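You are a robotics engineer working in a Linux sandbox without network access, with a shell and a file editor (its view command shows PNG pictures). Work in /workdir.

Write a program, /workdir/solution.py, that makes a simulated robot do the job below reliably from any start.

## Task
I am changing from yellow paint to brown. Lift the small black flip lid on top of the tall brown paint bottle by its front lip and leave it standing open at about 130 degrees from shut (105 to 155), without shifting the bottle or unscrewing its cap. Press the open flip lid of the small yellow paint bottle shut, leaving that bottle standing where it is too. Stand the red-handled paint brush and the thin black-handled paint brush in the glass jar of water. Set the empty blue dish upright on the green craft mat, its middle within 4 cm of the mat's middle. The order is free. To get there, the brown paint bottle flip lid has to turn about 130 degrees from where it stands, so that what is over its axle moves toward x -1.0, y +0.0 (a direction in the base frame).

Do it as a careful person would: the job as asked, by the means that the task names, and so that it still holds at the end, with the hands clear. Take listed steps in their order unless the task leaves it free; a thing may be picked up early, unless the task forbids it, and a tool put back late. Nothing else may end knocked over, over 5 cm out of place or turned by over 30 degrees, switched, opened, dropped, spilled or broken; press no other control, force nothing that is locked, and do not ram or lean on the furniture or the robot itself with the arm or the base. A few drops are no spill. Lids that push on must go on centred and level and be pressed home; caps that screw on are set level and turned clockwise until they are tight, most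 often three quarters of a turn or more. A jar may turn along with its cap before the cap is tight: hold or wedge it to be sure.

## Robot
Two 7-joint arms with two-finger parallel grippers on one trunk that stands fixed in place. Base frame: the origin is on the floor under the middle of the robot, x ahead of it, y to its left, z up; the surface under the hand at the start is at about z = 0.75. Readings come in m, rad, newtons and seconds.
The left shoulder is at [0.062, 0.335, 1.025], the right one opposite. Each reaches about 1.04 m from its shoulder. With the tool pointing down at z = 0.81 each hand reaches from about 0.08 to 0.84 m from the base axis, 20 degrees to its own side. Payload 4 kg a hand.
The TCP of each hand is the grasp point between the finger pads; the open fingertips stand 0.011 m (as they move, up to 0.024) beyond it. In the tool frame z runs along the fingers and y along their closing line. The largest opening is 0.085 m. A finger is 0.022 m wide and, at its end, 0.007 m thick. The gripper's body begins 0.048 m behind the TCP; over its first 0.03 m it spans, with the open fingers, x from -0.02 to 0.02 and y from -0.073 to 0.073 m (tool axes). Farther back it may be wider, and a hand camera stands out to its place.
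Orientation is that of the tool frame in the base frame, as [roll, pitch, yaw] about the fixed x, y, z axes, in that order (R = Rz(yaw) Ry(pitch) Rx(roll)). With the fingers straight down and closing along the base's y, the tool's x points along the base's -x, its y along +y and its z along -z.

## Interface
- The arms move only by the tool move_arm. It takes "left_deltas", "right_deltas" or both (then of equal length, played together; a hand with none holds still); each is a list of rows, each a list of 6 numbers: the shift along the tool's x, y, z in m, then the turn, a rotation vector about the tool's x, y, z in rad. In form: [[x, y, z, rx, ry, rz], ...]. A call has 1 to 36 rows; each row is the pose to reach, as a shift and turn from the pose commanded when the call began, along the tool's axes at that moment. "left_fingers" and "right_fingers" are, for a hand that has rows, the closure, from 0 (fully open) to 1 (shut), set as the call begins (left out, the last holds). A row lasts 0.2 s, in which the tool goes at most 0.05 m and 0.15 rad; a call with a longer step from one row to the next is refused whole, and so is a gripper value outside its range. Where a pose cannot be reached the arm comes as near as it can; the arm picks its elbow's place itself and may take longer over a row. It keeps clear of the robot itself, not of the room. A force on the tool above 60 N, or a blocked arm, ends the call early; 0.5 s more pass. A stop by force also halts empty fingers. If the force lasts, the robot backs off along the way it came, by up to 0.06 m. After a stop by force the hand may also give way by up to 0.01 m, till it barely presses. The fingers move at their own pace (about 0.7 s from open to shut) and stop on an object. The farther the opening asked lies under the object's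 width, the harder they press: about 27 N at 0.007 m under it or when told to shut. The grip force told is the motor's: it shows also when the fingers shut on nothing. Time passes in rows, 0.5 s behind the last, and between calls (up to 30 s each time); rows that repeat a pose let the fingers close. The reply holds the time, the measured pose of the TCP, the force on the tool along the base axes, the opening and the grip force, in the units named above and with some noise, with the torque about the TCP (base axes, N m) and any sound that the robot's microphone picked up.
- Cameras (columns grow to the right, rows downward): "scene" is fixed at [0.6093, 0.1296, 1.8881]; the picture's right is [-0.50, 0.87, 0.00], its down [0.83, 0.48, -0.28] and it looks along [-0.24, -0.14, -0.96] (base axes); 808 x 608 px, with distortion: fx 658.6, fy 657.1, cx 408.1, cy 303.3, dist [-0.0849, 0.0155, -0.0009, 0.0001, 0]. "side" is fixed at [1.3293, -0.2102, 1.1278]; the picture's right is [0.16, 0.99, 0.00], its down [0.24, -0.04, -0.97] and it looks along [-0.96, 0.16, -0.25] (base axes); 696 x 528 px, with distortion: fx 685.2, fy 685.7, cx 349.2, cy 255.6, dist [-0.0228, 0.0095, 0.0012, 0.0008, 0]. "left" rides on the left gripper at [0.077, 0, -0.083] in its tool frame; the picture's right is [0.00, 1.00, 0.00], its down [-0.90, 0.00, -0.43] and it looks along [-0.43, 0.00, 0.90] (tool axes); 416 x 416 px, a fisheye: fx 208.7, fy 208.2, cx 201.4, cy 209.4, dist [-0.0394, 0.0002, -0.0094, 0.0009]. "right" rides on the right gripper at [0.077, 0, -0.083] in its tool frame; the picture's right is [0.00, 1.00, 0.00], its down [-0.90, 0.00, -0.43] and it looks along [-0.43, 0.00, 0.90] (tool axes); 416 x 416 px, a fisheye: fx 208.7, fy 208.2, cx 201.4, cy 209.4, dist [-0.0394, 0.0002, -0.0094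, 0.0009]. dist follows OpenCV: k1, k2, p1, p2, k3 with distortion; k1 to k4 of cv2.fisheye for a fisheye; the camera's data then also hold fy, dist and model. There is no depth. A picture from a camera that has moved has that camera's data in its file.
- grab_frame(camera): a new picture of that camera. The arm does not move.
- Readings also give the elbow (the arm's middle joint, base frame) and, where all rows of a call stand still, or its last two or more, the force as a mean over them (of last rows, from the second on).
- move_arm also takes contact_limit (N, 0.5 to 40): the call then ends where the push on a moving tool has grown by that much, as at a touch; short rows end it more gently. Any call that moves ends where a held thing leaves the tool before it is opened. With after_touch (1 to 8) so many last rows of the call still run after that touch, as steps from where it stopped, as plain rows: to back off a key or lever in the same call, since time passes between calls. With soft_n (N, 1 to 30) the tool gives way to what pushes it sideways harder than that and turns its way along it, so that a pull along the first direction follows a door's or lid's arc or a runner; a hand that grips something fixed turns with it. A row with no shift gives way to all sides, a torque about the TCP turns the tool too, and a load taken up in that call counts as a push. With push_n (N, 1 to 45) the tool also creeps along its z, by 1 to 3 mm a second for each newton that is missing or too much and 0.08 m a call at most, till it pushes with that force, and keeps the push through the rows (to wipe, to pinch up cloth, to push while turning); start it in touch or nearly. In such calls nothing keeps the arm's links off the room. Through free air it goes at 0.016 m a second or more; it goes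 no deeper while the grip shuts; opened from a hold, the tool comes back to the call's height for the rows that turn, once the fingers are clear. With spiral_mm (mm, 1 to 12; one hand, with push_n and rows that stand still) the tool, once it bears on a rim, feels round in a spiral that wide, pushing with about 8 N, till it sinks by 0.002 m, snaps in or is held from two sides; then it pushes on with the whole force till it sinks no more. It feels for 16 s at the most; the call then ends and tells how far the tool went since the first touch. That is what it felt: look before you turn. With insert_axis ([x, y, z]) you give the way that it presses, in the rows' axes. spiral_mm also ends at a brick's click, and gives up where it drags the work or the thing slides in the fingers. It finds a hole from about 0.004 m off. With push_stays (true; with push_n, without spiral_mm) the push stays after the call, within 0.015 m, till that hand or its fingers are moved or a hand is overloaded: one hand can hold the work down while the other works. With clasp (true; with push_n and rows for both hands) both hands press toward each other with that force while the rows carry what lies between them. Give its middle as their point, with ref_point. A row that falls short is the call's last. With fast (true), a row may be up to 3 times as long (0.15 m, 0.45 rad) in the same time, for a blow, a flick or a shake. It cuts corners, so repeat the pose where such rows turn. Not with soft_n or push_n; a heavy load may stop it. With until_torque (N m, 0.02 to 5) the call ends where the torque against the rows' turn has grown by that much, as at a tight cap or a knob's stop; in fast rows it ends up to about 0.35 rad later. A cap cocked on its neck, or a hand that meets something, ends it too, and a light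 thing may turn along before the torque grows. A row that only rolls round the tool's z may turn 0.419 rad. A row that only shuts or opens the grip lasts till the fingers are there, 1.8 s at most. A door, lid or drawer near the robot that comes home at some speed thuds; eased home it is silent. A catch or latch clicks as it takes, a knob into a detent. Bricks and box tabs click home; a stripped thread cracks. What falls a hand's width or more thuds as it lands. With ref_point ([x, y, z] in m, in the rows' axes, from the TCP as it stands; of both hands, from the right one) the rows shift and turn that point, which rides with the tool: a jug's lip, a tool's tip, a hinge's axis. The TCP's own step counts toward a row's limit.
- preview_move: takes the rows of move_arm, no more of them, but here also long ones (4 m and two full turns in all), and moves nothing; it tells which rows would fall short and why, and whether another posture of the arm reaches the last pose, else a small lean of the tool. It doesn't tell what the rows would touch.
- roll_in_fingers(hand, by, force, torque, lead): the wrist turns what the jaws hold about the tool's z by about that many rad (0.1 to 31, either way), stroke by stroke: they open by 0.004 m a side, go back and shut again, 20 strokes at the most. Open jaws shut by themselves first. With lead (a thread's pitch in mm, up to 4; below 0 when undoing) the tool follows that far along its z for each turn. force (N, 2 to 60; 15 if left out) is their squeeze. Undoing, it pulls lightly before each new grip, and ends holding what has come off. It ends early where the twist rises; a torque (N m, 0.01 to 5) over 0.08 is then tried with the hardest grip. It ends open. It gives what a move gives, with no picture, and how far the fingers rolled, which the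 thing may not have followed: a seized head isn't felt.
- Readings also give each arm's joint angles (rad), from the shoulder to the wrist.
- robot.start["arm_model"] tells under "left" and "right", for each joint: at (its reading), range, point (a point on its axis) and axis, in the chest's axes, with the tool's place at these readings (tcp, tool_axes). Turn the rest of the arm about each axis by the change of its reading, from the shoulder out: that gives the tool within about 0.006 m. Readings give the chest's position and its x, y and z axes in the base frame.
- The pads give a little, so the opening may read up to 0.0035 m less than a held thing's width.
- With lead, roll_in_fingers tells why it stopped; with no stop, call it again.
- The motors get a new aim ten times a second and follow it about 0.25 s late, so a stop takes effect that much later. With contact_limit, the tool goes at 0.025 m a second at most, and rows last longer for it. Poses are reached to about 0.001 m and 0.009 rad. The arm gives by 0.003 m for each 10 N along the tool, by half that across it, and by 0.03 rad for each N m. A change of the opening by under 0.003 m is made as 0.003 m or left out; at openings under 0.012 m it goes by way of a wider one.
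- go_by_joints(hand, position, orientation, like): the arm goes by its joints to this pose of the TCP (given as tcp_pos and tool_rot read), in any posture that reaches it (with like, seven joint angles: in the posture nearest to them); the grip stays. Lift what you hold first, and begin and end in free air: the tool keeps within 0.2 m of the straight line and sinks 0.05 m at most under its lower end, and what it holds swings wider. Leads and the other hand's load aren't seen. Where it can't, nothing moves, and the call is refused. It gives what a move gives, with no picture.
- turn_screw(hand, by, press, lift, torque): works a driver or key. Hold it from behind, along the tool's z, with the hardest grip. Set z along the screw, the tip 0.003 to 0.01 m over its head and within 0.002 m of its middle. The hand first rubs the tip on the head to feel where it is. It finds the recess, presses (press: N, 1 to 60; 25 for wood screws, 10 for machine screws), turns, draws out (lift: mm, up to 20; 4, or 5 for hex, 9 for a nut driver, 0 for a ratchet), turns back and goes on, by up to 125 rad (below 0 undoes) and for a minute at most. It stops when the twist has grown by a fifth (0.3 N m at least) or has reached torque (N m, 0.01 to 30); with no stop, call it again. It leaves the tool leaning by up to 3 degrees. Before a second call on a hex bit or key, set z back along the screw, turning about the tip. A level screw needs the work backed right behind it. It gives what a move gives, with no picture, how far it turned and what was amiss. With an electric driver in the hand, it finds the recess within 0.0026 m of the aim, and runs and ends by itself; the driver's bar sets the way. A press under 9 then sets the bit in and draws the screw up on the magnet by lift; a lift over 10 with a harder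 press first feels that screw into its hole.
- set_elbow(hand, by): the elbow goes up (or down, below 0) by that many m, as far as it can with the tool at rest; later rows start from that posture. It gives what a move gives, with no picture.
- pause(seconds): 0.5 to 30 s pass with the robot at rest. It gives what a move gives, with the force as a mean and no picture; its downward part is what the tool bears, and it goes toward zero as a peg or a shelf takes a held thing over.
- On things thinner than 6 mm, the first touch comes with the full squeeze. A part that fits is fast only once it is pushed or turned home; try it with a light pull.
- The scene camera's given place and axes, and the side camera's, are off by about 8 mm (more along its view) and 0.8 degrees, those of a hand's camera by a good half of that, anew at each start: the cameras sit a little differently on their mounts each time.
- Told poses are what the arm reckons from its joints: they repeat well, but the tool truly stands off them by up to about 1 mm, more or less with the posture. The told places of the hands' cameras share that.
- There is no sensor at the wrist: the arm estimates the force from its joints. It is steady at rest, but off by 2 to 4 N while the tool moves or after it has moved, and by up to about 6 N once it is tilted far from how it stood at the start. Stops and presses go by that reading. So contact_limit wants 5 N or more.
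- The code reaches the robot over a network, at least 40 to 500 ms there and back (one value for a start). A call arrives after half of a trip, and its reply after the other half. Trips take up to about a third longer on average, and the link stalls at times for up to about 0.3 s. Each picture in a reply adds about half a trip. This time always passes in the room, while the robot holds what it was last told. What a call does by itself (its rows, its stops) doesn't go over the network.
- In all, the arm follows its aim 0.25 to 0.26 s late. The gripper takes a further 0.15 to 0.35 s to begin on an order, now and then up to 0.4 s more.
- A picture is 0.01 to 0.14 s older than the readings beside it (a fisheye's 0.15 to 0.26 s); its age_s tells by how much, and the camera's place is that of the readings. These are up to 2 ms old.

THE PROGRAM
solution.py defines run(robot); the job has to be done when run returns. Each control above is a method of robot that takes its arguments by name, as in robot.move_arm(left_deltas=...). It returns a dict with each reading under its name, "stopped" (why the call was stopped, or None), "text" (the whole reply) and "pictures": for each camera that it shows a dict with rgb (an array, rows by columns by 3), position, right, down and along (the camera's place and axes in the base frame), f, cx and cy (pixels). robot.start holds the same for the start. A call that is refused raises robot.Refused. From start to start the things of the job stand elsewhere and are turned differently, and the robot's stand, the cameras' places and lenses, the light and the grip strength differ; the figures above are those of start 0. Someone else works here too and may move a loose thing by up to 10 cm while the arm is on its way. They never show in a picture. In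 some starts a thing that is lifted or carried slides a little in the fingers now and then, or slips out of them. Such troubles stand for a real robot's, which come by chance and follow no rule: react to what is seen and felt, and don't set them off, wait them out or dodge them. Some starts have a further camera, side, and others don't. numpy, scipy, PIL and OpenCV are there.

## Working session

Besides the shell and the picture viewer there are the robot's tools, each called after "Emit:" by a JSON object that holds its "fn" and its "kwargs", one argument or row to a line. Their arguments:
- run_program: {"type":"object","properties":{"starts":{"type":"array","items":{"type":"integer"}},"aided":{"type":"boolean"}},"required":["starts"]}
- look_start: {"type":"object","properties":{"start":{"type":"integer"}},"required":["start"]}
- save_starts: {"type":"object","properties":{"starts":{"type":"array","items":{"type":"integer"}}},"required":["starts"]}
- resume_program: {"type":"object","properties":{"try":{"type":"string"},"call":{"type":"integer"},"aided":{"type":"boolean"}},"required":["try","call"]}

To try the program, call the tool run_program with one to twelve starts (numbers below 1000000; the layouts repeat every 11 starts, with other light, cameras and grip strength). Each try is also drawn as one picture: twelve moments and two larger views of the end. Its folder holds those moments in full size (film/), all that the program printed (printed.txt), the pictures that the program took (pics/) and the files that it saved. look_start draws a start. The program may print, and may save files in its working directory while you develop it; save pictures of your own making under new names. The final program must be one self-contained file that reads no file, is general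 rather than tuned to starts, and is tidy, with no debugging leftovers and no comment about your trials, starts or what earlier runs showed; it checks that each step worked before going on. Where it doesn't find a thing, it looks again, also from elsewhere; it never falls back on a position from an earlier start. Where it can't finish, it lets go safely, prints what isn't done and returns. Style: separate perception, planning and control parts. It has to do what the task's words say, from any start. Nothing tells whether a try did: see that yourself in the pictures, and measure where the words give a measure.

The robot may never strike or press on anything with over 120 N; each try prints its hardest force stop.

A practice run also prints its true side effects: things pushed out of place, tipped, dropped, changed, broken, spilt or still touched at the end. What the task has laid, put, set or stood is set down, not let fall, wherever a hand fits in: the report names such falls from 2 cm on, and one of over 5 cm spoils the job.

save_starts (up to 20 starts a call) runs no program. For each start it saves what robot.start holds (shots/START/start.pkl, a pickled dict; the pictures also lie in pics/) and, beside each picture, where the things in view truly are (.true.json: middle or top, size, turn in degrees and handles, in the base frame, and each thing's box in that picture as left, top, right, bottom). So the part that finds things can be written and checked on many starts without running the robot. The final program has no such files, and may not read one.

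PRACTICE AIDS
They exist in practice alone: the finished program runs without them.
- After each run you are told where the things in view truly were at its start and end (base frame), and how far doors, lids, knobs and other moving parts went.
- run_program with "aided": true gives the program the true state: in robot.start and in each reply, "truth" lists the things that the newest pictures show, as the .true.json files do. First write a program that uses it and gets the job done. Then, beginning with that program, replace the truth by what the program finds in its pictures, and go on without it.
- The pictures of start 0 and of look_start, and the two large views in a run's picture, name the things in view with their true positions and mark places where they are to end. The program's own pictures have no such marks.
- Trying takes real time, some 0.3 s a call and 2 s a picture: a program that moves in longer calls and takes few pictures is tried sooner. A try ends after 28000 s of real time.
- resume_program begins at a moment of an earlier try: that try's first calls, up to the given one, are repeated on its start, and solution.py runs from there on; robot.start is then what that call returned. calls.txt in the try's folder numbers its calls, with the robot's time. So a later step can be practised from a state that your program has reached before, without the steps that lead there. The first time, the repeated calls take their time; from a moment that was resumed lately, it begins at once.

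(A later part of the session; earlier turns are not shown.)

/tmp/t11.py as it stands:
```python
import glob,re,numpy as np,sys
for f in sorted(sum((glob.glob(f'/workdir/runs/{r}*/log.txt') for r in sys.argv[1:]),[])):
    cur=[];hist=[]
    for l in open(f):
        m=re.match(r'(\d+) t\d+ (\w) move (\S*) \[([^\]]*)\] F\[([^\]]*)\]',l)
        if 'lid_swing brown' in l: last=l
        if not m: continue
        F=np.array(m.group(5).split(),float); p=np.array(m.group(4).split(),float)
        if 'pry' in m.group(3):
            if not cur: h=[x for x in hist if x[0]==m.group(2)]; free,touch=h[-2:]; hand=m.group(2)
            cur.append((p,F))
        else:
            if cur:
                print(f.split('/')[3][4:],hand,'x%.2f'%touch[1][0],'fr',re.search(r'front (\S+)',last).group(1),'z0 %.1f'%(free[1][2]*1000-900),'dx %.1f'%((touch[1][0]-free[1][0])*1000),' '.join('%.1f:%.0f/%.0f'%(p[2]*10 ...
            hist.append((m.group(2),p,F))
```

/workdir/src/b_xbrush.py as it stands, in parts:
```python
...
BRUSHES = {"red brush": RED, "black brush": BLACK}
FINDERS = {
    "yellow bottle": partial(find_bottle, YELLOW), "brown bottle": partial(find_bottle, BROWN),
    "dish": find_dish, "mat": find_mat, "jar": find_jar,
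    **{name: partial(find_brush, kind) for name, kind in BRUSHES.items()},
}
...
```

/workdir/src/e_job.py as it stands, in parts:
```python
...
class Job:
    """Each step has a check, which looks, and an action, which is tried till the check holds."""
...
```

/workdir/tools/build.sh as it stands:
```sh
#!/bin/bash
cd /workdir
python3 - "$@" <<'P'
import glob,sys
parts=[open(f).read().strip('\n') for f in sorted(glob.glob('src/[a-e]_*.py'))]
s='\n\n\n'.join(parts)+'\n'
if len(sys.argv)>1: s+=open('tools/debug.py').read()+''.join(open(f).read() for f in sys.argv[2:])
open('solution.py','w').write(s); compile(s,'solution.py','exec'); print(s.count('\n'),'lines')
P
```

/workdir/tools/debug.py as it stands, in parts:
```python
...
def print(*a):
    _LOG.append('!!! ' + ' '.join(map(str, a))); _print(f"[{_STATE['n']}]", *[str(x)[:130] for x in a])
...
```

Emit:
{"fn": "run_program", "kwargs": {
  "starts": [149,131,145,144,130,138]
}}

```text
start 149: the program ran to its end; ended at 231 s after 111 calls; force stops 0; side effects: none; picture: runs/036_start149/film.png
truly, at the start (base frame, m): brown paint bottle flip lid middle [0.637, 0.101, 0.9], turned to -0.0 degrees (shut 0.0, open 165.0); flat paint brush middle [0.664, -0.275, 0.754], turned -180.0 degrees; brush water jar middle [0.525, -0.335, 0.797], turned 90.0 degrees; round paint brush middle [0.779, -0.275, 0.754], turned -179.0 degrees; blue mixing dish middle [0.605, -0.245, 0.764], turned 90.0 degrees; green craft mat middle [0.503, 0.301, 0.751], turned 145.0 degrees; yellow paint bottle flip lid middle [0.503, -0.203, 0.855], turned to 100.0 degrees (shut 0.0, open 165.0); white paint bottle flip lid middle [0.491, -0.245, 0.846], turned to -0.0 degrees (shut 0.0, open 165.0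); white paint bottle cap middle [0.49, -0.245, 0.835], turned 75.0 degrees; loaded glue stick middle [0.337, 0.011, 0.881], slid to 0.0 (shut 0.0, open 0.055); yellow paint bottle cap middle [0.52, -0.2, 0.835], turned 100.0 degrees; brown paint bottle cap middle [0.637, 0.101, 0.889], turned 90.0 degrees; glue gun plug middle [0.412, -0.352, 0.789], turned 90.0 degrees; white paint bottle middle [0.49, -0.245, 0.794], turned 75.0 degrees; hot glue gun middle [0.354, -0.006, 0.827], turned 90.0 degrees; yellow paint bottle middle [0.52, -0.2, 0.794], turned 100.0 degrees
truly, at the end (base frame, m): brown paint bottle flip lid middle [0.612, 0.1, 0.904], turned to 138.0 degrees (shut 0.0, open 165.0); flat paint brush middle [0.664, -0.275, 0.754], turned -180.0 degrees; brush water jar middle [0.525, -0.335, 0.797], turned 90.0 degrees; round paint brush middle [0.779, -0.275, 0.754], turned -179.0 degrees; blue mixing dish middle [0.605, -0.245, 0.764], turned 90.0 degrees; green craft mat middle [0.503, 0.301, 0.751], turned 145.0 degrees; yellow paint bottle flip lid middle [0.503, -0.203, 0.855], turned to 100.0 degrees (shut 0.0, open 165.0); heat tool plug middle [0.412, -0.448, 0.789], turned 90.0 degrees; glue gun plug middle [0.412, -0.352, 0.789], turned 90.0 degrees; heat tool switch middle [0.585, -0.539, 0.803], slid to 0.0 (shut 0.0, open 0.006)
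truly, parts that move: brown paint bottle flip lid turns from 0 (shut) to 165 (open) degrees: -0 at the start, -0 to 138 on the way, 138 at the end; yellow paint bottle flip lid turns from 0 (shut) to 165 (open) degrees: 100 at the start, 100 to 100 on the way, 100 at the end; white paint bottle flip lid turns from 0 (shut) to 165 (open) degrees: -0 at the start, -0 to -0 on the way, -0 at the end; loaded glue stick slides from 0 (shut) to 55 (open) mm: 0 at the start, 0 to 0 on the way, 0 at the end; glue gun trigger turns from 0 (shut) to 20 (open) degrees: -0 at the start, -0 to -0 on the way, -0 at the end; glue gun switch slides from 0 (shut) to 5 (open) mm: -0 at the start, -0 to -0 on the way, -0 at the end; decoupage glue bottle flip lid turns from 0 (shut) to 165 (open) degrees: -0 at the start, -0 to -0 on the way, -0 at the end; heat tool switch slides from 0 (shut) to 6 (open) mm: 0 at the start, 0 to 0 on the way, 0 at the end
[111] The job is done.
[111] real 248 cpu 40

start 131: the program ran to its end; ended at 218 s after 110 calls; force stops 0; side effects: none; picture: runs/036_start131/film.png
truly, at the start (base frame, m): brown paint bottle flip lid middle [0.537, 0.101, 0.9], turned to -0.0 degrees (shut 0.0, open 165.0); flat paint brush middle [0.564, -0.275, 0.754], turned -180.0 degrees; brush water jar middle [0.425, -0.335, 0.797], turned 90.0 degrees; round paint brush middle [0.679, -0.275, 0.754], turned -179.0 degrees; blue mixing dish middle [0.505, -0.245, 0.764], turned 90.0 degrees; green craft mat middle [0.403, 0.301, 0.751], turned 145.0 degrees; yellow paint bottle flip lid middle [0.403, -0.203, 0.855], turned to 100.0 degrees (shut 0.0, open 165.0); white paint bottle flip lid middle [0.391, -0.245, 0.846], turned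 to -0.0 degrees (shut 0.0, open 165.0); white paint bottle cap middle [0.39, -0.245, 0.835], turned 75.0 degrees; yellow paint bottle cap middle [0.42, -0.2, 0.835], turned 100.0 degrees; brown paint bottle cap middle [0.537, 0.101, 0.889], turned 90.0 degrees; white paint bottle middle [0.39, -0.245, 0.794], turned 75.0 degrees; yellow paint bottle middle [0.42, -0.2, 0.794], turned 100.0 degrees; glue gun plug middle [0.312, -0.352, 0.789], turned 90.0 degrees; heat tool plug middle [0.312, -0.448, 0.789], turned 90.0 degrees; yellow paint dish middle [0.515, -0.155, 0.764], turned 90.0 degrees
truly, at the end (base frame, m): brown paint bottle flip lid middle [0.513, 0.1, 0.905], turned to 131.5 degrees (shut 0.0, open 165.0); flat paint brush middle [0.564, -0.275, 0.754], turned -180.0 degrees; brush water jar middle [0.425, -0.335, 0.797], turned 90.0 degrees; round paint brush middle [0.679, -0.275, 0.754], turned -179.0 degrees; blue mixing dish middle [0.505, -0.245, 0.764], turned 90.0 degrees; green craft mat middle [0.403, 0.301, 0.751], turned 145.0 degrees; yellow paint bottle flip lid middle [0.403, -0.203, 0.855], turned to 100.0 degrees (shut 0.0, open 165.0); heat tool plug middle [0.312, -0.448, 0.789], turned 90.0 degrees; heat tool switch middle [0.485, -0.539, 0.803], slid to 0.0 (shut 0.0, open 0.006); glue gun plug middle [0.312, -0.352, 0.789], turned 90.0 degrees; craft heat tool middle [0.489, -0.511, 0.776], turned 82.0 degrees
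truly, parts that move: brown paint bottle flip lid turns from 0 (shut) to 165 (open) degrees: -0 at the start, -0 to 131.5 on the way, 131.5 at the end; yellow paint bottle flip lid turns from 0 (shut) to 165 (open) degrees: 100 at the start, 100 to 100 on the way, 100 at the end; white paint bottle flip lid turns from 0 (shut) to 165 (open) degrees: -0 at the start, -0 to -0 on the way, -0 at the end; decoupage glue bottle flip lid turns from 0 (shut) to 165 (open) degrees: -0 at the start, -0 to -0 on the way, -0 at the end; loaded glue stick slides from 0 (shut) to 55 (open) mm: 0 at the start, 0 to 0 on the way, 0 at the end; heat tool switch slides from 0 (shut) to 6 (open) mm: 0 at the start, 0 to 0 on the way, 0 at the end; glue gun trigger turns from 0 (shut) to 20 (open) degrees: -0 at the start, -0 to -0 on the way, -0 at the end
[110] The job is done.
[110] real 248 cpu 42

start 145: the program ran to its end; ended at 239 s after 110 calls; force stops 0; side effects: none; picture: runs/036_start145/film.png
truly, at the start (base frame, m): brown paint bottle flip lid middle [0.587, 0.101, 0.9], turned to -0.0 degrees (shut 0.0, open 165.0); flat paint brush middle [0.614, -0.275, 0.754], turned -180.0 degrees; brush water jar middle [0.461, -0.338, 0.797], turned 0.0 degrees; round paint brush middle [0.729, -0.275, 0.754], turned -179.0 degrees; blue mixing dish middle [0.555, -0.245, 0.764], turned 90.0 degrees; green craft mat middle [0.453, 0.301, 0.751], turned 145.0 degrees; yellow paint bottle flip lid middle [0.453, -0.203, 0.855], turned to 100.0 degrees (shut 0.0, open 165.0); brown paint bottle cap middle [0.587, 0.101, 0.889], turned 90.0 degrees; white paint bottle flip lid middle [0.441, -0.245, 0.846], turned to -0.0 degrees (shut 0.0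, open 165.0); white paint bottle cap middle [0.44, -0.245, 0.835], turned 75.0 degrees; yellow paint bottle cap middle [0.47, -0.2, 0.835], turned 100.0 degrees; loaded glue stick middle [0.287, 0.011, 0.881], slid to 0.0 (shut 0.0, open 0.055); glue gun plug middle [0.362, -0.352, 0.789], turned 90.0 degrees; white paint bottle middle [0.44, -0.245, 0.794], turned 75.0 degrees; brown paint bottle middle [0.587, 0.101, 0.821], turned 90.0 degrees; heat tool plug middle [0.362, -0.448, 0.789], turned 90.0 degrees
truly, at the end (base frame, m): brown paint bottle flip lid middle [0.562, 0.1, 0.906], turned to 128.8 degrees (shut 0.0, open 165.0); flat paint brush middle [0.614, -0.275, 0.754], turned -180.0 degrees; brush water jar middle [0.461, -0.338, 0.797], turned 0.0 degrees; round paint brush middle [0.729, -0.275, 0.754], turned -179.0 degrees; blue mixing dish middle [0.555, -0.245, 0.764], turned 90.0 degrees; green craft mat middle [0.453, 0.301, 0.751], turned 145.0 degrees; yellow paint bottle flip lid middle [0.453, -0.203, 0.855], turned to 100.0 degrees (shut 0.0, open 165.0); heat tool plug middle [0.362, -0.448, 0.789], turned 90.0 degrees; heat tool switch middle [0.535, -0.539, 0.803], slid to 0.0 (shut 0.0, open 0.006); glue gun plug middle [0.362, -0.352, 0.789], turned 90.0 degrees; craft heat tool middle [0.539, -0.511, 0.776], turned 82.0 degrees
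truly, parts that move: brown paint bottle flip lid turns from 0 (shut) to 165 (open) degrees: -0 at the start, -0 to 128.8 on the way, 128.8 at the end; yellow paint bottle flip lid turns from 0 (shut) to 165 (open) degrees: 100 at the start, 100 to 100 on the way, 100 at the end; white paint bottle flip lid turns from 0 (shut) to 165 (open) degrees: -0 at the start, -0 to -0 on the way, -0 at the end; loaded glue stick slides from 0 (shut) to 55 (open) mm: 0 at the start, 0 to 0 on the way, 0 at the end; decoupage glue bottle flip lid turns from 0 (shut) to 165 (open) degrees: -0 at the start, -0 to -0 on the way, -0 at the end; glue gun trigger turns from 0 (shut) to 20 (open) degrees: -0 at the start, -0 to -0 on the way, -0 at the end; glue gun switch slides from 0 (shut) to 5 (open) mm: -0 at the start, -0 to -0 on the way, -0 at the end; heat tool switch slides from 0 (shut) to 6 (open) mm: 0 at the start, 0 to 0 on the way, 0 at the end
[110] The job is done.
[110] real 244 cpu 40

start 144: the program ran to its end; ended at 235 s after 110 calls; force stops 0; side effects: none; picture: runs/036_start144/film.png
truly, at the start (base frame, m): brown paint bottle flip lid middle [0.537, 0.051, 0.9], turned to -0.0 degrees (shut 0.0, open 165.0); flat paint brush middle [0.564, -0.325, 0.754], turned -180.0 degrees; brush water jar middle [0.415, -0.373, 0.797], turned -82.0 degrees; round paint brush middle [0.679, -0.325, 0.754], turned -179.0 degrees; blue mixing dish middle [0.505, -0.295, 0.764], turned 90.0 degrees; green craft mat middle [0.403, 0.251, 0.751], turned 145.0 degrees; yellow paint bottle flip lid middle [0.403, -0.253, 0.855], turned to 100.0 degrees (shut 0.0, open 165.0); brown paint bottle cap middle [0.537, 0.051, 0.889], turned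 90.0 degrees; white paint bottle flip lid middle [0.391, -0.295, 0.846], turned to -0.0 degrees (shut 0.0, open 165.0); white paint bottle cap middle [0.39, -0.295, 0.835], turned 75.0 degrees; yellow paint bottle cap middle [0.42, -0.25, 0.835], turned 100.0 degrees; white paint bottle middle [0.39, -0.295, 0.794], turned 75.0 degrees; decoupage glue bottle flip lid middle [0.596, 0.06, 0.842], turned to -0.0 degrees (shut 0.0, open 165.0); glue gun plug middle [0.312, -0.402, 0.789], turned 90.0 degrees; brown paint bottle middle [0.537, 0.051, 0.821], turned 90.0 degrees; yellow paint bottle middle [0.42, -0.25, 0.794], turned 100.0 degrees
truly, at the end (base frame, m): brown paint bottle flip lid middle [0.513, 0.052, 0.906], turned to 126.1 degrees (shut 0.0, open 165.0); flat paint brush middle [0.564, -0.325, 0.754], turned -180.0 degrees; brush water jar middle [0.415, -0.373, 0.797], turned -82.0 degrees; round paint brush middle [0.679, -0.325, 0.754], turned -179.0 degrees; blue mixing dish middle [0.505, -0.295, 0.764], turned 90.0 degrees; green craft mat middle [0.403, 0.251, 0.751], turned 145.0 degrees; yellow paint bottle flip lid middle [0.403, -0.253, 0.855], turned to 100.0 degrees (shut 0.0, open 165.0); heat tool plug middle [0.312, -0.498, 0.789], turned 90.0 degrees; glue gun plug middle [0.312, -0.402, 0.789], turned 90.0 degrees; heat tool switch middle [0.485, -0.589, 0.803], slid to 0.0 (shut 0.0, open 0.006); craft heat tool middle [0.489, -0.561, 0.776], turned 82.0 degrees; white paint bottle flip lid middle [0.391, -0.295, 0.846], turned to -0.0 degrees (shut 0.0, open 165.0); white paint bottle cap middle [0.39, -0.295, 0.835], turned 75.0 degrees
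truly, parts that move: brown paint bottle flip lid turns from 0 (shut) to 165 (open) degrees: -0 at the start, -0 to 126.1 on the way, 126.1 at the end; yellow paint bottle flip lid turns from 0 (shut) to 165 (open) degrees: 100 at the start, 100 to 100 on the way, 100 at the end; white paint bottle flip lid turns from 0 (shut) to 165 (open) degrees: -0 at the start, -0 to -0 on the way, -0 at the end; decoupage glue bottle flip lid turns from 0 (shut) to 165 (open) degrees: -0 at the start, -0 to -0 on the way, -0 at the end; heat tool switch slides from 0 (shut) to 6 (open) mm: 0 at the start, 0 to 0 on the way, 0 at the end; loaded glue stick slides from 0 (shut) to 55 (open) mm: 0 at the start, 0 to 0 on the way, 0 at the end; glue gun trigger turns from 0 (shut) to 20 (open) degrees: -0 at the start, -0 to -0 on the way, -0 at the end
[110] The job is done.
[110] real 244 cpu 40

start 130: the program ran to its end; ended at 266 s after 111 calls; force stops 0; side effects: none; picture: runs/036_start130/film.png
truly, at the start (base frame, m): brown paint bottle flip lid middle [0.587, 0.151, 0.9], turned to -0.0 degrees (shut 0.0, open 165.0); flat paint brush middle [0.614, -0.225, 0.754], turned -180.0 degrees; brush water jar middle [0.475, -0.285, 0.797], turned 90.0 degrees; round paint brush middle [0.729, -0.225, 0.754], turned -179.0 degrees; blue mixing dish middle [0.555, -0.195, 0.764], turned 90.0 degrees; green craft mat middle [0.453, 0.351, 0.751], turned 145.0 degrees; yellow paint bottle flip lid middle [0.453, -0.153, 0.855], turned to 100.0 degrees (shut 0.0, open 165.0); brown paint bottle cap middle [0.587, 0.151, 0.889], turned 90.0 degrees; loaded glue stick middle [0.287, 0.061, 0.881], slid to 0.0 (shut 0.0, open 0.055); white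 paint bottle flip lid middle [0.441, -0.195, 0.846], turned to -0.0 degrees (shut 0.0, open 165.0); white paint bottle cap middle [0.44, -0.195, 0.835], turned 75.0 degrees; yellow paint bottle cap middle [0.47, -0.15, 0.835], turned 100.0 degrees; hot glue gun middle [0.304, 0.044, 0.827], turned 90.0 degrees; brown paint bottle middle [0.587, 0.151, 0.821], turned 90.0 degrees; glue gun plug middle [0.362, -0.302, 0.789], turned 90.0 degrees; decoupage glue bottle flip lid middle [0.646, 0.16, 0.842], turned to -0.0 degrees (shut 0.0, open 165.0)
truly, at the end (base frame, m): brown paint bottle flip lid middle [0.563, 0.15, 0.906], turned to 128.4 degrees (shut 0.0, open 165.0); flat paint brush middle [0.614, -0.225, 0.754], turned -180.0 degrees; brush water jar middle [0.475, -0.285, 0.797], turned 90.0 degrees; round paint brush middle [0.729, -0.225, 0.754], turned -179.0 degrees; blue mixing dish middle [0.555, -0.195, 0.764], turned 90.0 degrees; green craft mat middle [0.453, 0.351, 0.751], turned 145.0 degrees; yellow paint bottle flip lid middle [0.453, -0.153, 0.855], turned to 100.0 degrees (shut 0.0, open 165.0); heat tool plug middle [0.362, -0.398, 0.789], turned 90.0 degrees; heat tool switch middle [0.535, -0.489, 0.803], slid to 0.0 (shut 0.0, open 0.006); glue gun plug middle [0.362, -0.302, 0.789], turned 90.0 degrees; craft heat tool middle [0.539, -0.461, 0.776], turned 82.0 degrees
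truly, parts that move: brown paint bottle flip lid turns from 0 (shut) to 165 (open) degrees: -0 at the start, -0 to 128.4 on the way, 128.4 at the end; yellow paint bottle flip lid turns from 0 (shut) to 165 (open) degrees: 100 at the start, 100 to 100 on the way, 100 at the end; loaded glue stick slides from 0 (shut) to 55 (open) mm: 0 at the start, 0 to 0 on the way, 0 at the end; white paint bottle flip lid turns from 0 (shut) to 165 (open) degrees: -0 at the start, -0 to -0 on the way, -0 at the end; decoupage glue bottle flip lid turns from 0 (shut) to 165 (open) degrees: -0 at the start, -0 to -0 on the way, -0 at the end; glue gun trigger turns from 0 (shut) to 20 (open) degrees: -0 at the start, -0 to -0 on the way, -0 at the end; glue gun switch slides from 0 (shut) to 5 (open) mm: -0 at the start, -0 to -0 on the way, -0 at the end; heat tool switch slides from 0 (shut) to 6 (open) mm: 0 at the start, 0 to 0 on the way, 0 at the end
[111] The job is done.
[111] real 280 cpu 40

start 138: the program ran to its end; ended at 218 s after 111 calls; force stops 0; side effects: none; picture: runs/036_start138/film.png
truly, at the start (base frame, m): brown paint bottle flip lid middle [0.637, 0.101, 0.9], turned to -0.0 degrees (shut 0.0, open 165.0); flat paint brush middle [0.664, -0.275, 0.754], turned -180.0 degrees; brush water jar middle [0.525, -0.335, 0.797], turned 90.0 degrees; round paint brush middle [0.779, -0.275, 0.754], turned -179.0 degrees; blue mixing dish middle [0.605, -0.245, 0.764], turned 90.0 degrees; green craft mat middle [0.503, 0.301, 0.751], turned 145.0 degrees; yellow paint bottle flip lid middle [0.503, -0.203, 0.855], turned to 100.0 degrees (shut 0.0, open 165.0); white paint bottle flip lid middle [0.491, -0.245, 0.846],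 turned to -0.0 degrees (shut 0.0, open 165.0); white paint bottle cap middle [0.49, -0.245, 0.835], turned 75.0 degrees; yellow paint bottle cap middle [0.52, -0.2, 0.835], turned 100.0 degrees; loaded glue stick middle [0.337, 0.011, 0.881], slid to 0.0 (shut 0.0, open 0.055); brown paint bottle cap middle [0.637, 0.101, 0.889], turned 90.0 degrees; white paint bottle middle [0.49, -0.245, 0.794], turned 75.0 degrees; yellow paint bottle middle [0.52, -0.2, 0.794], turned 100.0 degrees; glue gun plug middle [0.412, -0.352, 0.789], turned 90.0 degrees; hot glue gun middle [0.354, -0.006, 0.827], turned 90.0 degrees
truly, at the end (base frame, m): brown paint bottle flip lid middle [0.612, 0.1, 0.905], turned to 132.4 degrees (shut 0.0, open 165.0); flat paint brush middle [0.664, -0.275, 0.754], turned -180.0 degrees; brush water jar middle [0.525, -0.335, 0.797], turned 90.0 degrees; round paint brush middle [0.779, -0.275, 0.754], turned -179.0 degrees; blue mixing dish middle [0.605, -0.245, 0.764], turned 90.0 degrees; green craft mat middle [0.503, 0.301, 0.751], turned 145.0 degrees; yellow paint bottle flip lid middle [0.503, -0.203, 0.855], turned to 100.0 degrees (shut 0.0, open 165.0); heat tool plug middle [0.412, -0.448, 0.789], turned 90.0 degrees; glue gun plug middle [0.412, -0.352, 0.789], turned 90.0 degrees; heat tool switch middle [0.585, -0.539, 0.803], slid to 0.0 (shut 0.0, open 0.006)
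truly, parts that move: brown paint bottle flip lid turns from 0 (shut) to 165 (open) degrees: -0 at the start, -0 to 132.4 on the way, 132.4 at the end; yellow paint bottle flip lid turns from 0 (shut) to 165 (open) degrees: 100 at the start, 100 to 100 on the way, 100 at the end; white paint bottle flip lid turns from 0 (shut) to 165 (open) degrees: -0 at the start, -0 to -0 on the way, -0 at the end; loaded glue stick slides from 0 (shut) to 55 (open) mm: 0 at the start, 0 to 0 on the way, 0 at the end; glue gun trigger turns from 0 (shut) to 20 (open) degrees: -0 at the start, -0 to -0 on the way, -0 at the end; glue gun switch slides from 0 (shut) to 5 (open) mm: -0 at the start, -0 to -0 on the way, -0 at the end; decoupage glue bottle flip lid turns from 0 (shut) to 165 (open) degrees: -0 at the start, -0 to -0 on the way, -0 at the end; heat tool switch slides from 0 (shut) to 6 (open) mm: 0 at the start, 0 to 0 on the way, 0 at the end
[111] The job is done.
[111] real 246 cpu 42
```

```bash
cd /workdir && python3 /tmp/t11.py 036
```

```text
start130 r x0.61 fr 1 z0 37.3 dx -6.5 38.3:1/2 38.8:3/2 41.5:2/2 42.8:6/2 50.0:0/0
start131 r x0.56 fr 361 z0 40.4 dx -5.3 41.1:2/4 42.7:3/4 43.5:5/4 49.9:0/0
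start138 r x0.66 fr 1 z0 38.2 dx -4.6 37.9:-1/3 40.1:1/3 42.3:2/3 43.2:4/3 50.4:-0/-0
start144 l x0.56 fr 0 z0 38.7 dx -6.6 38.8:1/3 40.3:2/3 42.7:3/3 49.3:-1/2
start145 r x0.61 fr 361 z0 39.7 dx -6.1 40.7:2/4 41.6:4/4 44.7:5/4 50.5:1/2
start149 r x0.66 fr 362 z0 39.1 dx -6.4 39.0:1/4 40.7:3/4 43.8:2/5 44.3:4/4 51.9:0/2
```

```bash
cd /workdir && cat > /tmp/x_b2.py <<'P'

ATTEMPTS, ROUNDS = 6, 1
for _n in BRUSHES: del FINDERS[_n]
_init = Job.__init__
_OFF=[0]
def _i(self, robot):
    _init(self, robot); self.steps = {k: v for k, v in self.steps.items() if 'brown' in k}
    _OFF[0] = -0.0025 if int(abs(robot.start['left_tcp_pos'][0])*1e4) % 2 else 0.005
    print('offset', _OFF[0])
Job.__init__ = _i
_lw = lifting_ways
def lifting_ways(bottle, bite, height):
    print('bite', bite, 'height', height)
    return _lw(bottle, bite, height + _OFF[0])
P
tools/build.sh debug /tmp/x_b2.py
```

```text
1984 lines
```

Emit:
{"fn": "run_program", "kwargs": {
  "starts": [149,131,145,144,130,138]
}}

```text
start 149: the program ran to its end; ended at 232 s after 110 calls; force stops 0; side effects: none; picture: runs/037_start149/film.png
truly, at the start (base frame, m): brown paint bottle flip lid middle [0.637, 0.101, 0.9], turned to -0.0 degrees (shut 0.0, open 165.0); flat paint brush middle [0.664, -0.275, 0.754], turned -180.0 degrees; brush water jar middle [0.525, -0.335, 0.797], turned 90.0 degrees; round paint brush middle [0.779, -0.275, 0.754], turned -179.0 degrees; blue mixing dish middle [0.605, -0.245, 0.764], turned 90.0 degrees; green craft mat middle [0.503, 0.301, 0.751], turned 145.0 degrees; yellow paint bottle flip lid middle [0.503, -0.203, 0.855], turned to 100.0 degrees (shut 0.0, open 165.0); white paint bottle flip lid middle [0.491, -0.245,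 0.846], turned to -0.0 degrees (shut 0.0, open 165.0); white paint bottle cap middle [0.49, -0.245, 0.835], turned 75.0 degrees; loaded glue stick middle [0.337, 0.011, 0.881], slid to 0.0 (shut 0.0, open 0.055); yellow paint bottle cap middle [0.52, -0.2, 0.835], turned 100.0 degrees; brown paint bottle cap middle [0.637, 0.101, 0.889], turned 90.0 degrees; glue gun plug middle [0.412, -0.352, 0.789], turned 90.0 degrees; white paint bottle middle [0.49, -0.245, 0.794], turned 75.0 degrees; hot glue gun middle [0.354, -0.006, 0.827], turned 90.0 degrees; yellow paint bottle middle [0.52, -0.2, 0.794], turned 100.0 degrees
truly, at the end (base frame, m): brown paint bottle flip lid middle [0.612, 0.1, 0.904], turned to 136.0 degrees (shut 0.0, open 165.0); flat paint brush middle [0.664, -0.275, 0.754], turned -180.0 degrees; brush water jar middle [0.525, -0.335, 0.797], turned 90.0 degrees; round paint brush middle [0.779, -0.275, 0.754], turned -179.0 degrees; blue mixing dish middle [0.605, -0.245, 0.764], turned 90.0 degrees; green craft mat middle [0.503, 0.301, 0.751], turned 145.0 degrees; yellow paint bottle flip lid middle [0.503, -0.203, 0.855], turned to 100.0 degrees (shut 0.0, open 165.0); heat tool plug middle [0.412, -0.448, 0.789], turned 90.0 degrees; glue gun plug middle [0.412, -0.352, 0.789], turned 90.0 degrees; heat tool switch middle [0.585, -0.539, 0.803], slid to 0.0 (shut 0.0, open 0.006)
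truly, parts that move: brown paint bottle flip lid turns from 0 (shut) to 165 (open) degrees: -0 at the start, -0 to 136 on the way, 136 at the end; yellow paint bottle flip lid turns from 0 (shut) to 165 (open) degrees: 100 at the start, 100 to 100 on the way, 100 at the end; white paint bottle flip lid turns from 0 (shut) to 165 (open) degrees: -0 at the start, -0 to -0 on the way, -0 at the end; loaded glue stick slides from 0 (shut) to 55 (open) mm: 0 at the start, 0 to 0 on the way, 0 at the end; glue gun trigger turns from 0 (shut) to 20 (open) degrees: -0 at the start, -0 to -0 on the way, -0 at the end; glue gun switch slides from 0 (shut) to 5 (open) mm: -0 at the start, -0 to -0 on the way, -0 at the end; decoupage glue bottle flip lid turns from 0 (shut) to 165 (open) degrees: -0 at the start, -0 to -0 on the way, -0 at the end; heat tool switch slides from 0 (shut) to 6 (open) mm: 0 at the start, 0 to 0 on the way, 0 at the end
[0] offset 0.005
[64] bite 0.0017 height 0.0004
[110] The job is done.
[110] real 276 cpu 43

start 131: the program ran to its end; ended at 225 s after 111 calls; force stops 0; side effects: none; picture: runs/037_start131/film.png
truly, at the start (base frame, m): brown paint bottle flip lid middle [0.537, 0.101, 0.9], turned to -0.0 degrees (shut 0.0, open 165.0); flat paint brush middle [0.564, -0.275, 0.754], turned -180.0 degrees; brush water jar middle [0.425, -0.335, 0.797], turned 90.0 degrees; round paint brush middle [0.679, -0.275, 0.754], turned -179.0 degrees; blue mixing dish middle [0.505, -0.245, 0.764], turned 90.0 degrees; green craft mat middle [0.403, 0.301, 0.751], turned 145.0 degrees; yellow paint bottle flip lid middle [0.403, -0.203, 0.855], turned to 100.0 degrees (shut 0.0, open 165.0); white paint bottle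 flip lid middle [0.391, -0.245, 0.846], turned to -0.0 degrees (shut 0.0, open 165.0); white paint bottle cap middle [0.39, -0.245, 0.835], turned 75.0 degrees; yellow paint bottle cap middle [0.42, -0.2, 0.835], turned 100.0 degrees; brown paint bottle cap middle [0.537, 0.101, 0.889], turned 90.0 degrees; white paint bottle middle [0.39, -0.245, 0.794], turned 75.0 degrees; yellow paint bottle middle [0.42, -0.2, 0.794], turned 100.0 degrees; glue gun plug middle [0.312, -0.352, 0.789], turned 90.0 degrees; heat tool plug middle [0.312, -0.448, 0.789], turned 90.0 degrees; yellow paint dish middle [0.515, -0.155, 0.764], turned 90.0 degrees
truly, at the end (base frame, m): brown paint bottle flip lid middle [0.513, 0.1, 0.906], turned to 128.7 degrees (shut 0.0, open 165.0); flat paint brush middle [0.564, -0.275, 0.754], turned -180.0 degrees; brush water jar middle [0.425, -0.335, 0.797], turned 90.0 degrees; round paint brush middle [0.679, -0.275, 0.754], turned -179.0 degrees; blue mixing dish middle [0.505, -0.245, 0.764], turned 90.0 degrees; green craft mat middle [0.403, 0.301, 0.751], turned 145.0 degrees; yellow paint bottle flip lid middle [0.403, -0.203, 0.855], turned to 100.0 degrees (shut 0.0, open 165.0); heat tool plug middle [0.312, -0.448, 0.789], turned 90.0 degrees; heat tool switch middle [0.485, -0.539, 0.803], slid to 0.0 (shut 0.0, open 0.006); glue gun plug middle [0.312, -0.352, 0.789], turned 90.0 degrees; craft heat tool middle [0.489, -0.511, 0.776], turned 82.0 degrees
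truly, parts that move: brown paint bottle flip lid turns from 0 (shut) to 165 (open) degrees: -0 at the start, -0 to 128.7 on the way, 128.7 at the end; yellow paint bottle flip lid turns from 0 (shut) to 165 (open) degrees: 100 at the start, 100 to 100 on the way, 100 at the end; white paint bottle flip lid turns from 0 (shut) to 165 (open) degrees: -0 at the start, -0 to -0 on the way, -0 at the end; decoupage glue bottle flip lid turns from 0 (shut) to 165 (open) degrees: -0 at the start, -0 to -0 on the way, -0 at the end; loaded glue stick slides from 0 (shut) to 55 (open) mm: 0 at the start, 0 to 0 on the way, 0 at the end; heat tool switch slides from 0 (shut) to 6 (open) mm: 0 at the start, 0 to 0 on the way, 0 at the end; glue gun trigger turns from 0 (shut) to 20 (open) degrees: -0 at the start, -0 to -0 on the way, -0 at the end
[0] offset -0.0025
[64] bite 0.0017 height 0.0004
[111] The job is done.
[111] real 271 cpu 42

start 145: the program ran to its end; ended at 312 s after 149 calls; force stops 0; side effects: none; picture: runs/037_start145/film.png
truly, at the start (base frame, m): brown paint bottle flip lid middle [0.587, 0.101, 0.9], turned to -0.0 degrees (shut 0.0, open 165.0); flat paint brush middle [0.614, -0.275, 0.754], turned -180.0 degrees; brush water jar middle [0.461, -0.338, 0.797], turned 0.0 degrees; round paint brush middle [0.729, -0.275, 0.754], turned -179.0 degrees; blue mixing dish middle [0.555, -0.245, 0.764], turned 90.0 degrees; green craft mat middle [0.453, 0.301, 0.751], turned 145.0 degrees; yellow paint bottle flip lid middle [0.453, -0.203, 0.855], turned to 100.0 degrees (shut 0.0, open 165.0); brown paint bottle cap middle [0.587, 0.101, 0.889], turned 90.0 degrees; white paint bottle flip lid middle [0.441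, -0.245, 0.846], turned to -0.0 degrees (shut 0.0, open 165.0); white paint bottle cap middle [0.44, -0.245, 0.835], turned 75.0 degrees; yellow paint bottle cap middle [0.47, -0.2, 0.835], turned 100.0 degrees; loaded glue stick middle [0.287, 0.011, 0.881], slid to 0.0 (shut 0.0, open 0.055); glue gun plug middle [0.362, -0.352, 0.789], turned 90.0 degrees; white paint bottle middle [0.44, -0.245, 0.794], turned 75.0 degrees; brown paint bottle middle [0.587, 0.101, 0.821], turned 90.0 degrees; heat tool plug middle [0.362, -0.448, 0.789], turned 90.0 degrees
truly, at the end (base frame, m): brown paint bottle flip lid middle [0.56, 0.1, 0.904], turned to 139.0 degrees (shut 0.0, open 165.0); flat paint brush middle [0.614, -0.275, 0.754], turned -180.0 degrees; brush water jar middle [0.461, -0.338, 0.797], turned 0.0 degrees; round paint brush middle [0.729, -0.275, 0.754], turned -179.0 degrees; blue mixing dish middle [0.555, -0.245, 0.764], turned 90.0 degrees; green craft mat middle [0.453, 0.301, 0.751], turned 145.0 degrees; yellow paint bottle flip lid middle [0.453, -0.203, 0.855], turned to 100.0 degrees (shut 0.0, open 165.0); heat tool plug middle [0.362, -0.448, 0.789], turned 90.0 degrees; heat tool switch middle [0.535, -0.539, 0.803], slid to 0.0 (shut 0.0, open 0.006); glue gun plug middle [0.362, -0.352, 0.789], turned 90.0 degrees; craft heat tool middle [0.539, -0.511, 0.776], turned 82.0 degrees
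truly, parts that move: brown paint bottle flip lid turns from 0 (shut) to 165 (open) degrees: -0 at the start, -0 to 139 on the way, 139 at the end; yellow paint bottle flip lid turns from 0 (shut) to 165 (open) degrees: 100 at the start, 100 to 100 on the way, 100 at the end; white paint bottle flip lid turns from 0 (shut) to 165 (open) degrees: -0 at the start, -0 to -0 on the way, -0 at the end; loaded glue stick slides from 0 (shut) to 55 (open) mm: 0 at the start, 0 to 0 on the way, 0 at the end; decoupage glue bottle flip lid turns from 0 (shut) to 165 (open) degrees: -0 at the start, -0 to -0 on the way, -0 at the end; glue gun trigger turns from 0 (shut) to 20 (open) degrees: -0 at the start, -0 to -0 on the way, -0 at the end; glue gun switch slides from 0 (shut) to 5 (open) mm: -0 at the start, -0 to -0 on the way, -0 at the end; heat tool switch slides from 0 (shut) to 6 (open) mm: 0 at the start, 0 to 0 on the way, 0 at the end
[0] offset 0.005
[64] bite 0.0017 height 0.0004
[88] Trying to open the brown bottle's lid: the finger missed the lip
[106] bite 0.0017 height -0.0013
[149] The job is done.
[149] real 335 cpu 44

start 144: the program ran to its end; ended at 239 s after 110 calls; force stops 0; side effects: none; picture: runs/037_start144/film.png
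truly, at the start (base frame, m): brown paint bottle flip lid middle [0.537, 0.051, 0.9], turned to -0.0 degrees (shut 0.0, open 165.0); flat paint brush middle [0.564, -0.325, 0.754], turned -180.0 degrees; brush water jar middle [0.415, -0.373, 0.797], turned -82.0 degrees; round paint brush middle [0.679, -0.325, 0.754], turned -179.0 degrees; blue mixing dish middle [0.505, -0.295, 0.764], turned 90.0 degrees; green craft mat middle [0.403, 0.251, 0.751], turned 145.0 degrees; yellow paint bottle flip lid middle [0.403, -0.253, 0.855], turned to 100.0 degrees (shut 0.0, open 165.0); brown paint bottle cap middle [0.537, 0.051, 0.889], turned 90.0 degrees; white paint bottle flip lid middle [0.391, -0.295, 0.846], turned to -0.0 degrees (shut 0.0, open 165.0); white paint bottle cap middle [0.39, -0.295, 0.835], turned 75.0 degrees; yellow paint bottle cap middle [0.42, -0.25, 0.835], turned 100.0 degrees; white paint bottle middle [0.39, -0.295, 0.794], turned 75.0 degrees; decoupage glue bottle flip lid middle [0.596, 0.06, 0.842], turned to -0.0 degrees (shut 0.0, open 165.0); glue gun plug middle [0.312, -0.402, 0.789], turned 90.0 degrees; brown paint bottle middle [0.537, 0.051, 0.821], turned 90.0 degrees; yellow paint bottle middle [0.42, -0.25, 0.794], turned 100.0 degrees
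truly, at the end (base frame, m): brown paint bottle flip lid middle [0.512, 0.052, 0.906], turned to 129.8 degrees (shut 0.0, open 165.0); flat paint brush middle [0.564, -0.325, 0.754], turned -180.0 degrees; brush water jar middle [0.415, -0.373, 0.797], turned -82.0 degrees; round paint brush middle [0.679, -0.325, 0.754], turned -179.0 degrees; blue mixing dish middle [0.505, -0.295, 0.764], turned 90.0 degrees; green craft mat middle [0.403, 0.251, 0.751], turned 145.0 degrees; yellow paint bottle flip lid middle [0.403, -0.253, 0.855], turned to 100.0 degrees (shut 0.0, open 165.0); heat tool plug middle [0.312, -0.498, 0.789], turned 90.0 degrees; glue gun plug middle [0.312, -0.402, 0.789], turned 90.0 degrees; heat tool switch middle [0.485, -0.589, 0.803], slid to 0.0 (shut 0.0, open 0.006); craft heat tool middle [0.489, -0.561, 0.776], turned 82.0 degrees; white paint bottle flip lid middle [0.391, -0.295, 0.846], turned to -0.0 degrees (shut 0.0, open 165.0); white paint bottle cap middle [0.39, -0.295, 0.835], turned 75.0 degrees
truly, parts that move: brown paint bottle flip lid turns from 0 (shut) to 165 (open) degrees: -0 at the start, -0 to 129.8 on the way, 129.8 at the end; yellow paint bottle flip lid turns from 0 (shut) to 165 (open) degrees: 100 at the start, 100 to 100 on the way, 100 at the end; white paint bottle flip lid turns from 0 (shut) to 165 (open) degrees: -0 at the start, -0 to -0 on the way, -0 at the end; decoupage glue bottle flip lid turns from 0 (shut) to 165 (open) degrees: -0 at the start, -0 to -0 on the way, -0 at the end; heat tool switch slides from 0 (shut) to 6 (open) mm: 0 at the start, 0 to 0 on the way, 0 at the end; loaded glue stick slides from 0 (shut) to 55 (open) mm: 0 at the start, 0 to 0 on the way, 0 at the end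; glue gun trigger turns from 0 (shut) to 20 (open) degrees: -0 at the start, -0 to -0 on the way, -0 at the end
[0] offset -0.0025
[64] bite 0.0017 height 0.0004
[110] The job is done.
[110] real 271 cpu 43

start 130: the program ran to its end; ended at 354 s after 151 calls; force stops 0; side effects: none; picture: runs/037_start130/film.png
truly, at the start (base frame, m): brown paint bottle flip lid middle [0.587, 0.151, 0.9], turned to -0.0 degrees (shut 0.0, open 165.0); flat paint brush middle [0.614, -0.225, 0.754], turned -180.0 degrees; brush water jar middle [0.475, -0.285, 0.797], turned 90.0 degrees; round paint brush middle [0.729, -0.225, 0.754], turned -179.0 degrees; blue mixing dish middle [0.555, -0.195, 0.764], turned 90.0 degrees; green craft mat middle [0.453, 0.351, 0.751], turned 145.0 degrees; yellow paint bottle flip lid middle [0.453, -0.153, 0.855], turned to 100.0 degrees (shut 0.0, open 165.0); brown paint bottle cap middle [0.587, 0.151, 0.889], turned 90.0 degrees; loaded glue stick middle [0.287, 0.061, 0.881], slid to 0.0 (shut 0.0, open 0.055); white paint bottle flip lid middle [0.441, -0.195, 0.846], turned to -0.0 degrees (shut 0.0, open 165.0); white paint bottle cap middle [0.44, -0.195, 0.835], turned 75.0 degrees; yellow paint bottle cap middle [0.47, -0.15, 0.835], turned 100.0 degrees; hot glue gun middle [0.304, 0.044, 0.827], turned 90.0 degrees; brown paint bottle middle [0.587, 0.151, 0.821], turned 90.0 degrees; glue gun plug middle [0.362, -0.302, 0.789], turned 90.0 degrees; decoupage glue bottle flip lid middle [0.646, 0.16, 0.842], turned to -0.0 degrees (shut 0.0, open 165.0)
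truly, at the end (base frame, m): brown paint bottle flip lid middle [0.563, 0.148, 0.907], turned to 125.0 degrees (shut 0.0, open 165.0); flat paint brush middle [0.614, -0.225, 0.754], turned -180.0 degrees; brush water jar middle [0.475, -0.285, 0.797], turned 90.0 degrees; round paint brush middle [0.729, -0.225, 0.754], turned -179.0 degrees; blue mixing dish middle [0.555, -0.195, 0.764], turned 90.0 degrees; green craft mat middle [0.453, 0.351, 0.751], turned 145.0 degrees; yellow paint bottle flip lid middle [0.453, -0.153, 0.855], turned to 100.0 degrees (shut 0.0, open 165.0); heat tool plug middle [0.362, -0.398, 0.789], turned 90.0 degrees; heat tool switch middle [0.535, -0.489, 0.803], slid to 0.0 (shut 0.0, open 0.006); glue gun plug middle [0.362, -0.302, 0.789], turned 90.0 degrees; craft heat tool middle [0.539, -0.461, 0.776], turned 82.0 degrees
truly, parts that move: brown paint bottle flip lid turns from 0 (shut) to 165 (open) degrees: -0 at the start, -0 to 125 on the way, 125 at the end; yellow paint bottle flip lid turns from 0 (shut) to 165 (open) degrees: 100 at the start, 100 to 100 on the way, 100 at the end; loaded glue stick slides from 0 (shut) to 55 (open) mm: 0 at the start, 0 to 0 on the way, 0 at the end; white paint bottle flip lid turns from 0 (shut) to 165 (open) degrees: -0 at the start, -0 to -0 on the way, -0 at the end; decoupage glue bottle flip lid turns from 0 (shut) to 165 (open) degrees: -0 at the start, -0 to -0 on the way, -0 at the end; glue gun trigger turns from 0 (shut) to 20 (open) degrees: -0 at the start, -0 to -0 on the way, -0 at the end; glue gun switch slides from 0 (shut) to 5 (open) mm: -0 at the start, -0 to -0 on the way, -0 at the end; heat tool switch slides from 0 (shut) to 6 (open) mm: 0 at the start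, 0 to 0 on the way, 0 at the end
[0] offset -0.0025
[64] bite 0.0017 height 0.0004
[90] Trying to open the brown bottle's lid: what the hand pulls at doesn't give
[108] bite 0.0017 height 0.0021
[151] The job is done.
[151] real 343 cpu 46

start 138: the program ran to its end; ended at 292 s after 149 calls; force stops 0; side effects: none; picture: runs/037_start138/film.png
truly, at the start (base frame, m): brown paint bottle flip lid middle [0.637, 0.101, 0.9], turned to -0.0 degrees (shut 0.0, open 165.0); flat paint brush middle [0.664, -0.275, 0.754], turned -180.0 degrees; brush water jar middle [0.525, -0.335, 0.797], turned 90.0 degrees; round paint brush middle [0.779, -0.275, 0.754], turned -179.0 degrees; blue mixing dish middle [0.605, -0.245, 0.764], turned 90.0 degrees; green craft mat middle [0.503, 0.301, 0.751], turned 145.0 degrees; yellow paint bottle flip lid middle [0.503, -0.203, 0.855], turned to 100.0 degrees (shut 0.0, open 165.0); white paint bottle flip lid middle [0.491, -0.245, 0.846], turned to -0.0 degrees (shut 0.0, open 165.0); white paint bottle cap middle [0.49, -0.245, 0.835], turned 75.0 degrees; yellow paint bottle cap middle [0.52, -0.2, 0.835], turned 100.0 degrees; loaded glue stick middle [0.337, 0.011, 0.881], slid to 0.0 (shut 0.0, open 0.055); brown paint bottle cap middle [0.637, 0.101, 0.889], turned 90.0 degrees; white paint bottle middle [0.49, -0.245, 0.794], turned 75.0 degrees; yellow paint bottle middle [0.52, -0.2, 0.794], turned 100.0 degrees; glue gun plug middle [0.412, -0.352, 0.789], turned 90.0 degrees; hot glue gun middle [0.354, -0.006, 0.827], turned 90.0 degrees
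truly, at the end (base frame, m): brown paint bottle flip lid middle [0.613, 0.099, 0.906], turned to 129.5 degrees (shut 0.0, open 165.0); flat paint brush middle [0.664, -0.275, 0.754], turned -180.0 degrees; brush water jar middle [0.525, -0.335, 0.797], turned 90.0 degrees; round paint brush middle [0.779, -0.275, 0.754], turned -179.0 degrees; blue mixing dish middle [0.605, -0.245, 0.764], turned 90.0 degrees; green craft mat middle [0.503, 0.301, 0.751], turned 145.0 degrees; yellow paint bottle flip lid middle [0.503, -0.203, 0.855], turned to 100.0 degrees (shut 0.0, open 165.0); heat tool plug middle [0.412, -0.448, 0.789], turned 90.0 degrees; glue gun plug middle [0.412, -0.352, 0.789], turned 90.0 degrees; heat tool switch middle [0.585, -0.539, 0.803], slid to 0.0 (shut 0.0, open 0.006)
truly, parts that move: brown paint bottle flip lid turns from 0 (shut) to 165 (open) degrees: -0 at the start, -0 to 129.5 on the way, 129.5 at the end; yellow paint bottle flip lid turns from 0 (shut) to 165 (open) degrees: 100 at the start, 100 to 100 on the way, 100 at the end; white paint bottle flip lid turns from 0 (shut) to 165 (open) degrees: -0 at the start, -0 to -0 on the way, -0 at the end; loaded glue stick slides from 0 (shut) to 55 (open) mm: 0 at the start, 0 to 0 on the way, 0 at the end; glue gun trigger turns from 0 (shut) to 20 (open) degrees: -0 at the start, -0 to -0 on the way, -0 at the end; glue gun switch slides from 0 (shut) to 5 (open) mm: -0 at the start, -0 to -0 on the way, -0 at the end; decoupage glue bottle flip lid turns from 0 (shut) to 165 (open) degrees: -0 at the start, -0 to -0 on the way, -0 at the end; heat tool switch slides from 0 (shut) to 6 (open) mm: 0 at the start, 0 to 0 on the way, 0 at the end
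[0] offset 0.005
[64] bite 0.0017 height 0.0004
[88] Trying to open the brown bottle's lid: the finger missed the lip
[106] bite 0.0017 height -0.0013
[149] The job is done.
[149] real 326 cpu 44
```

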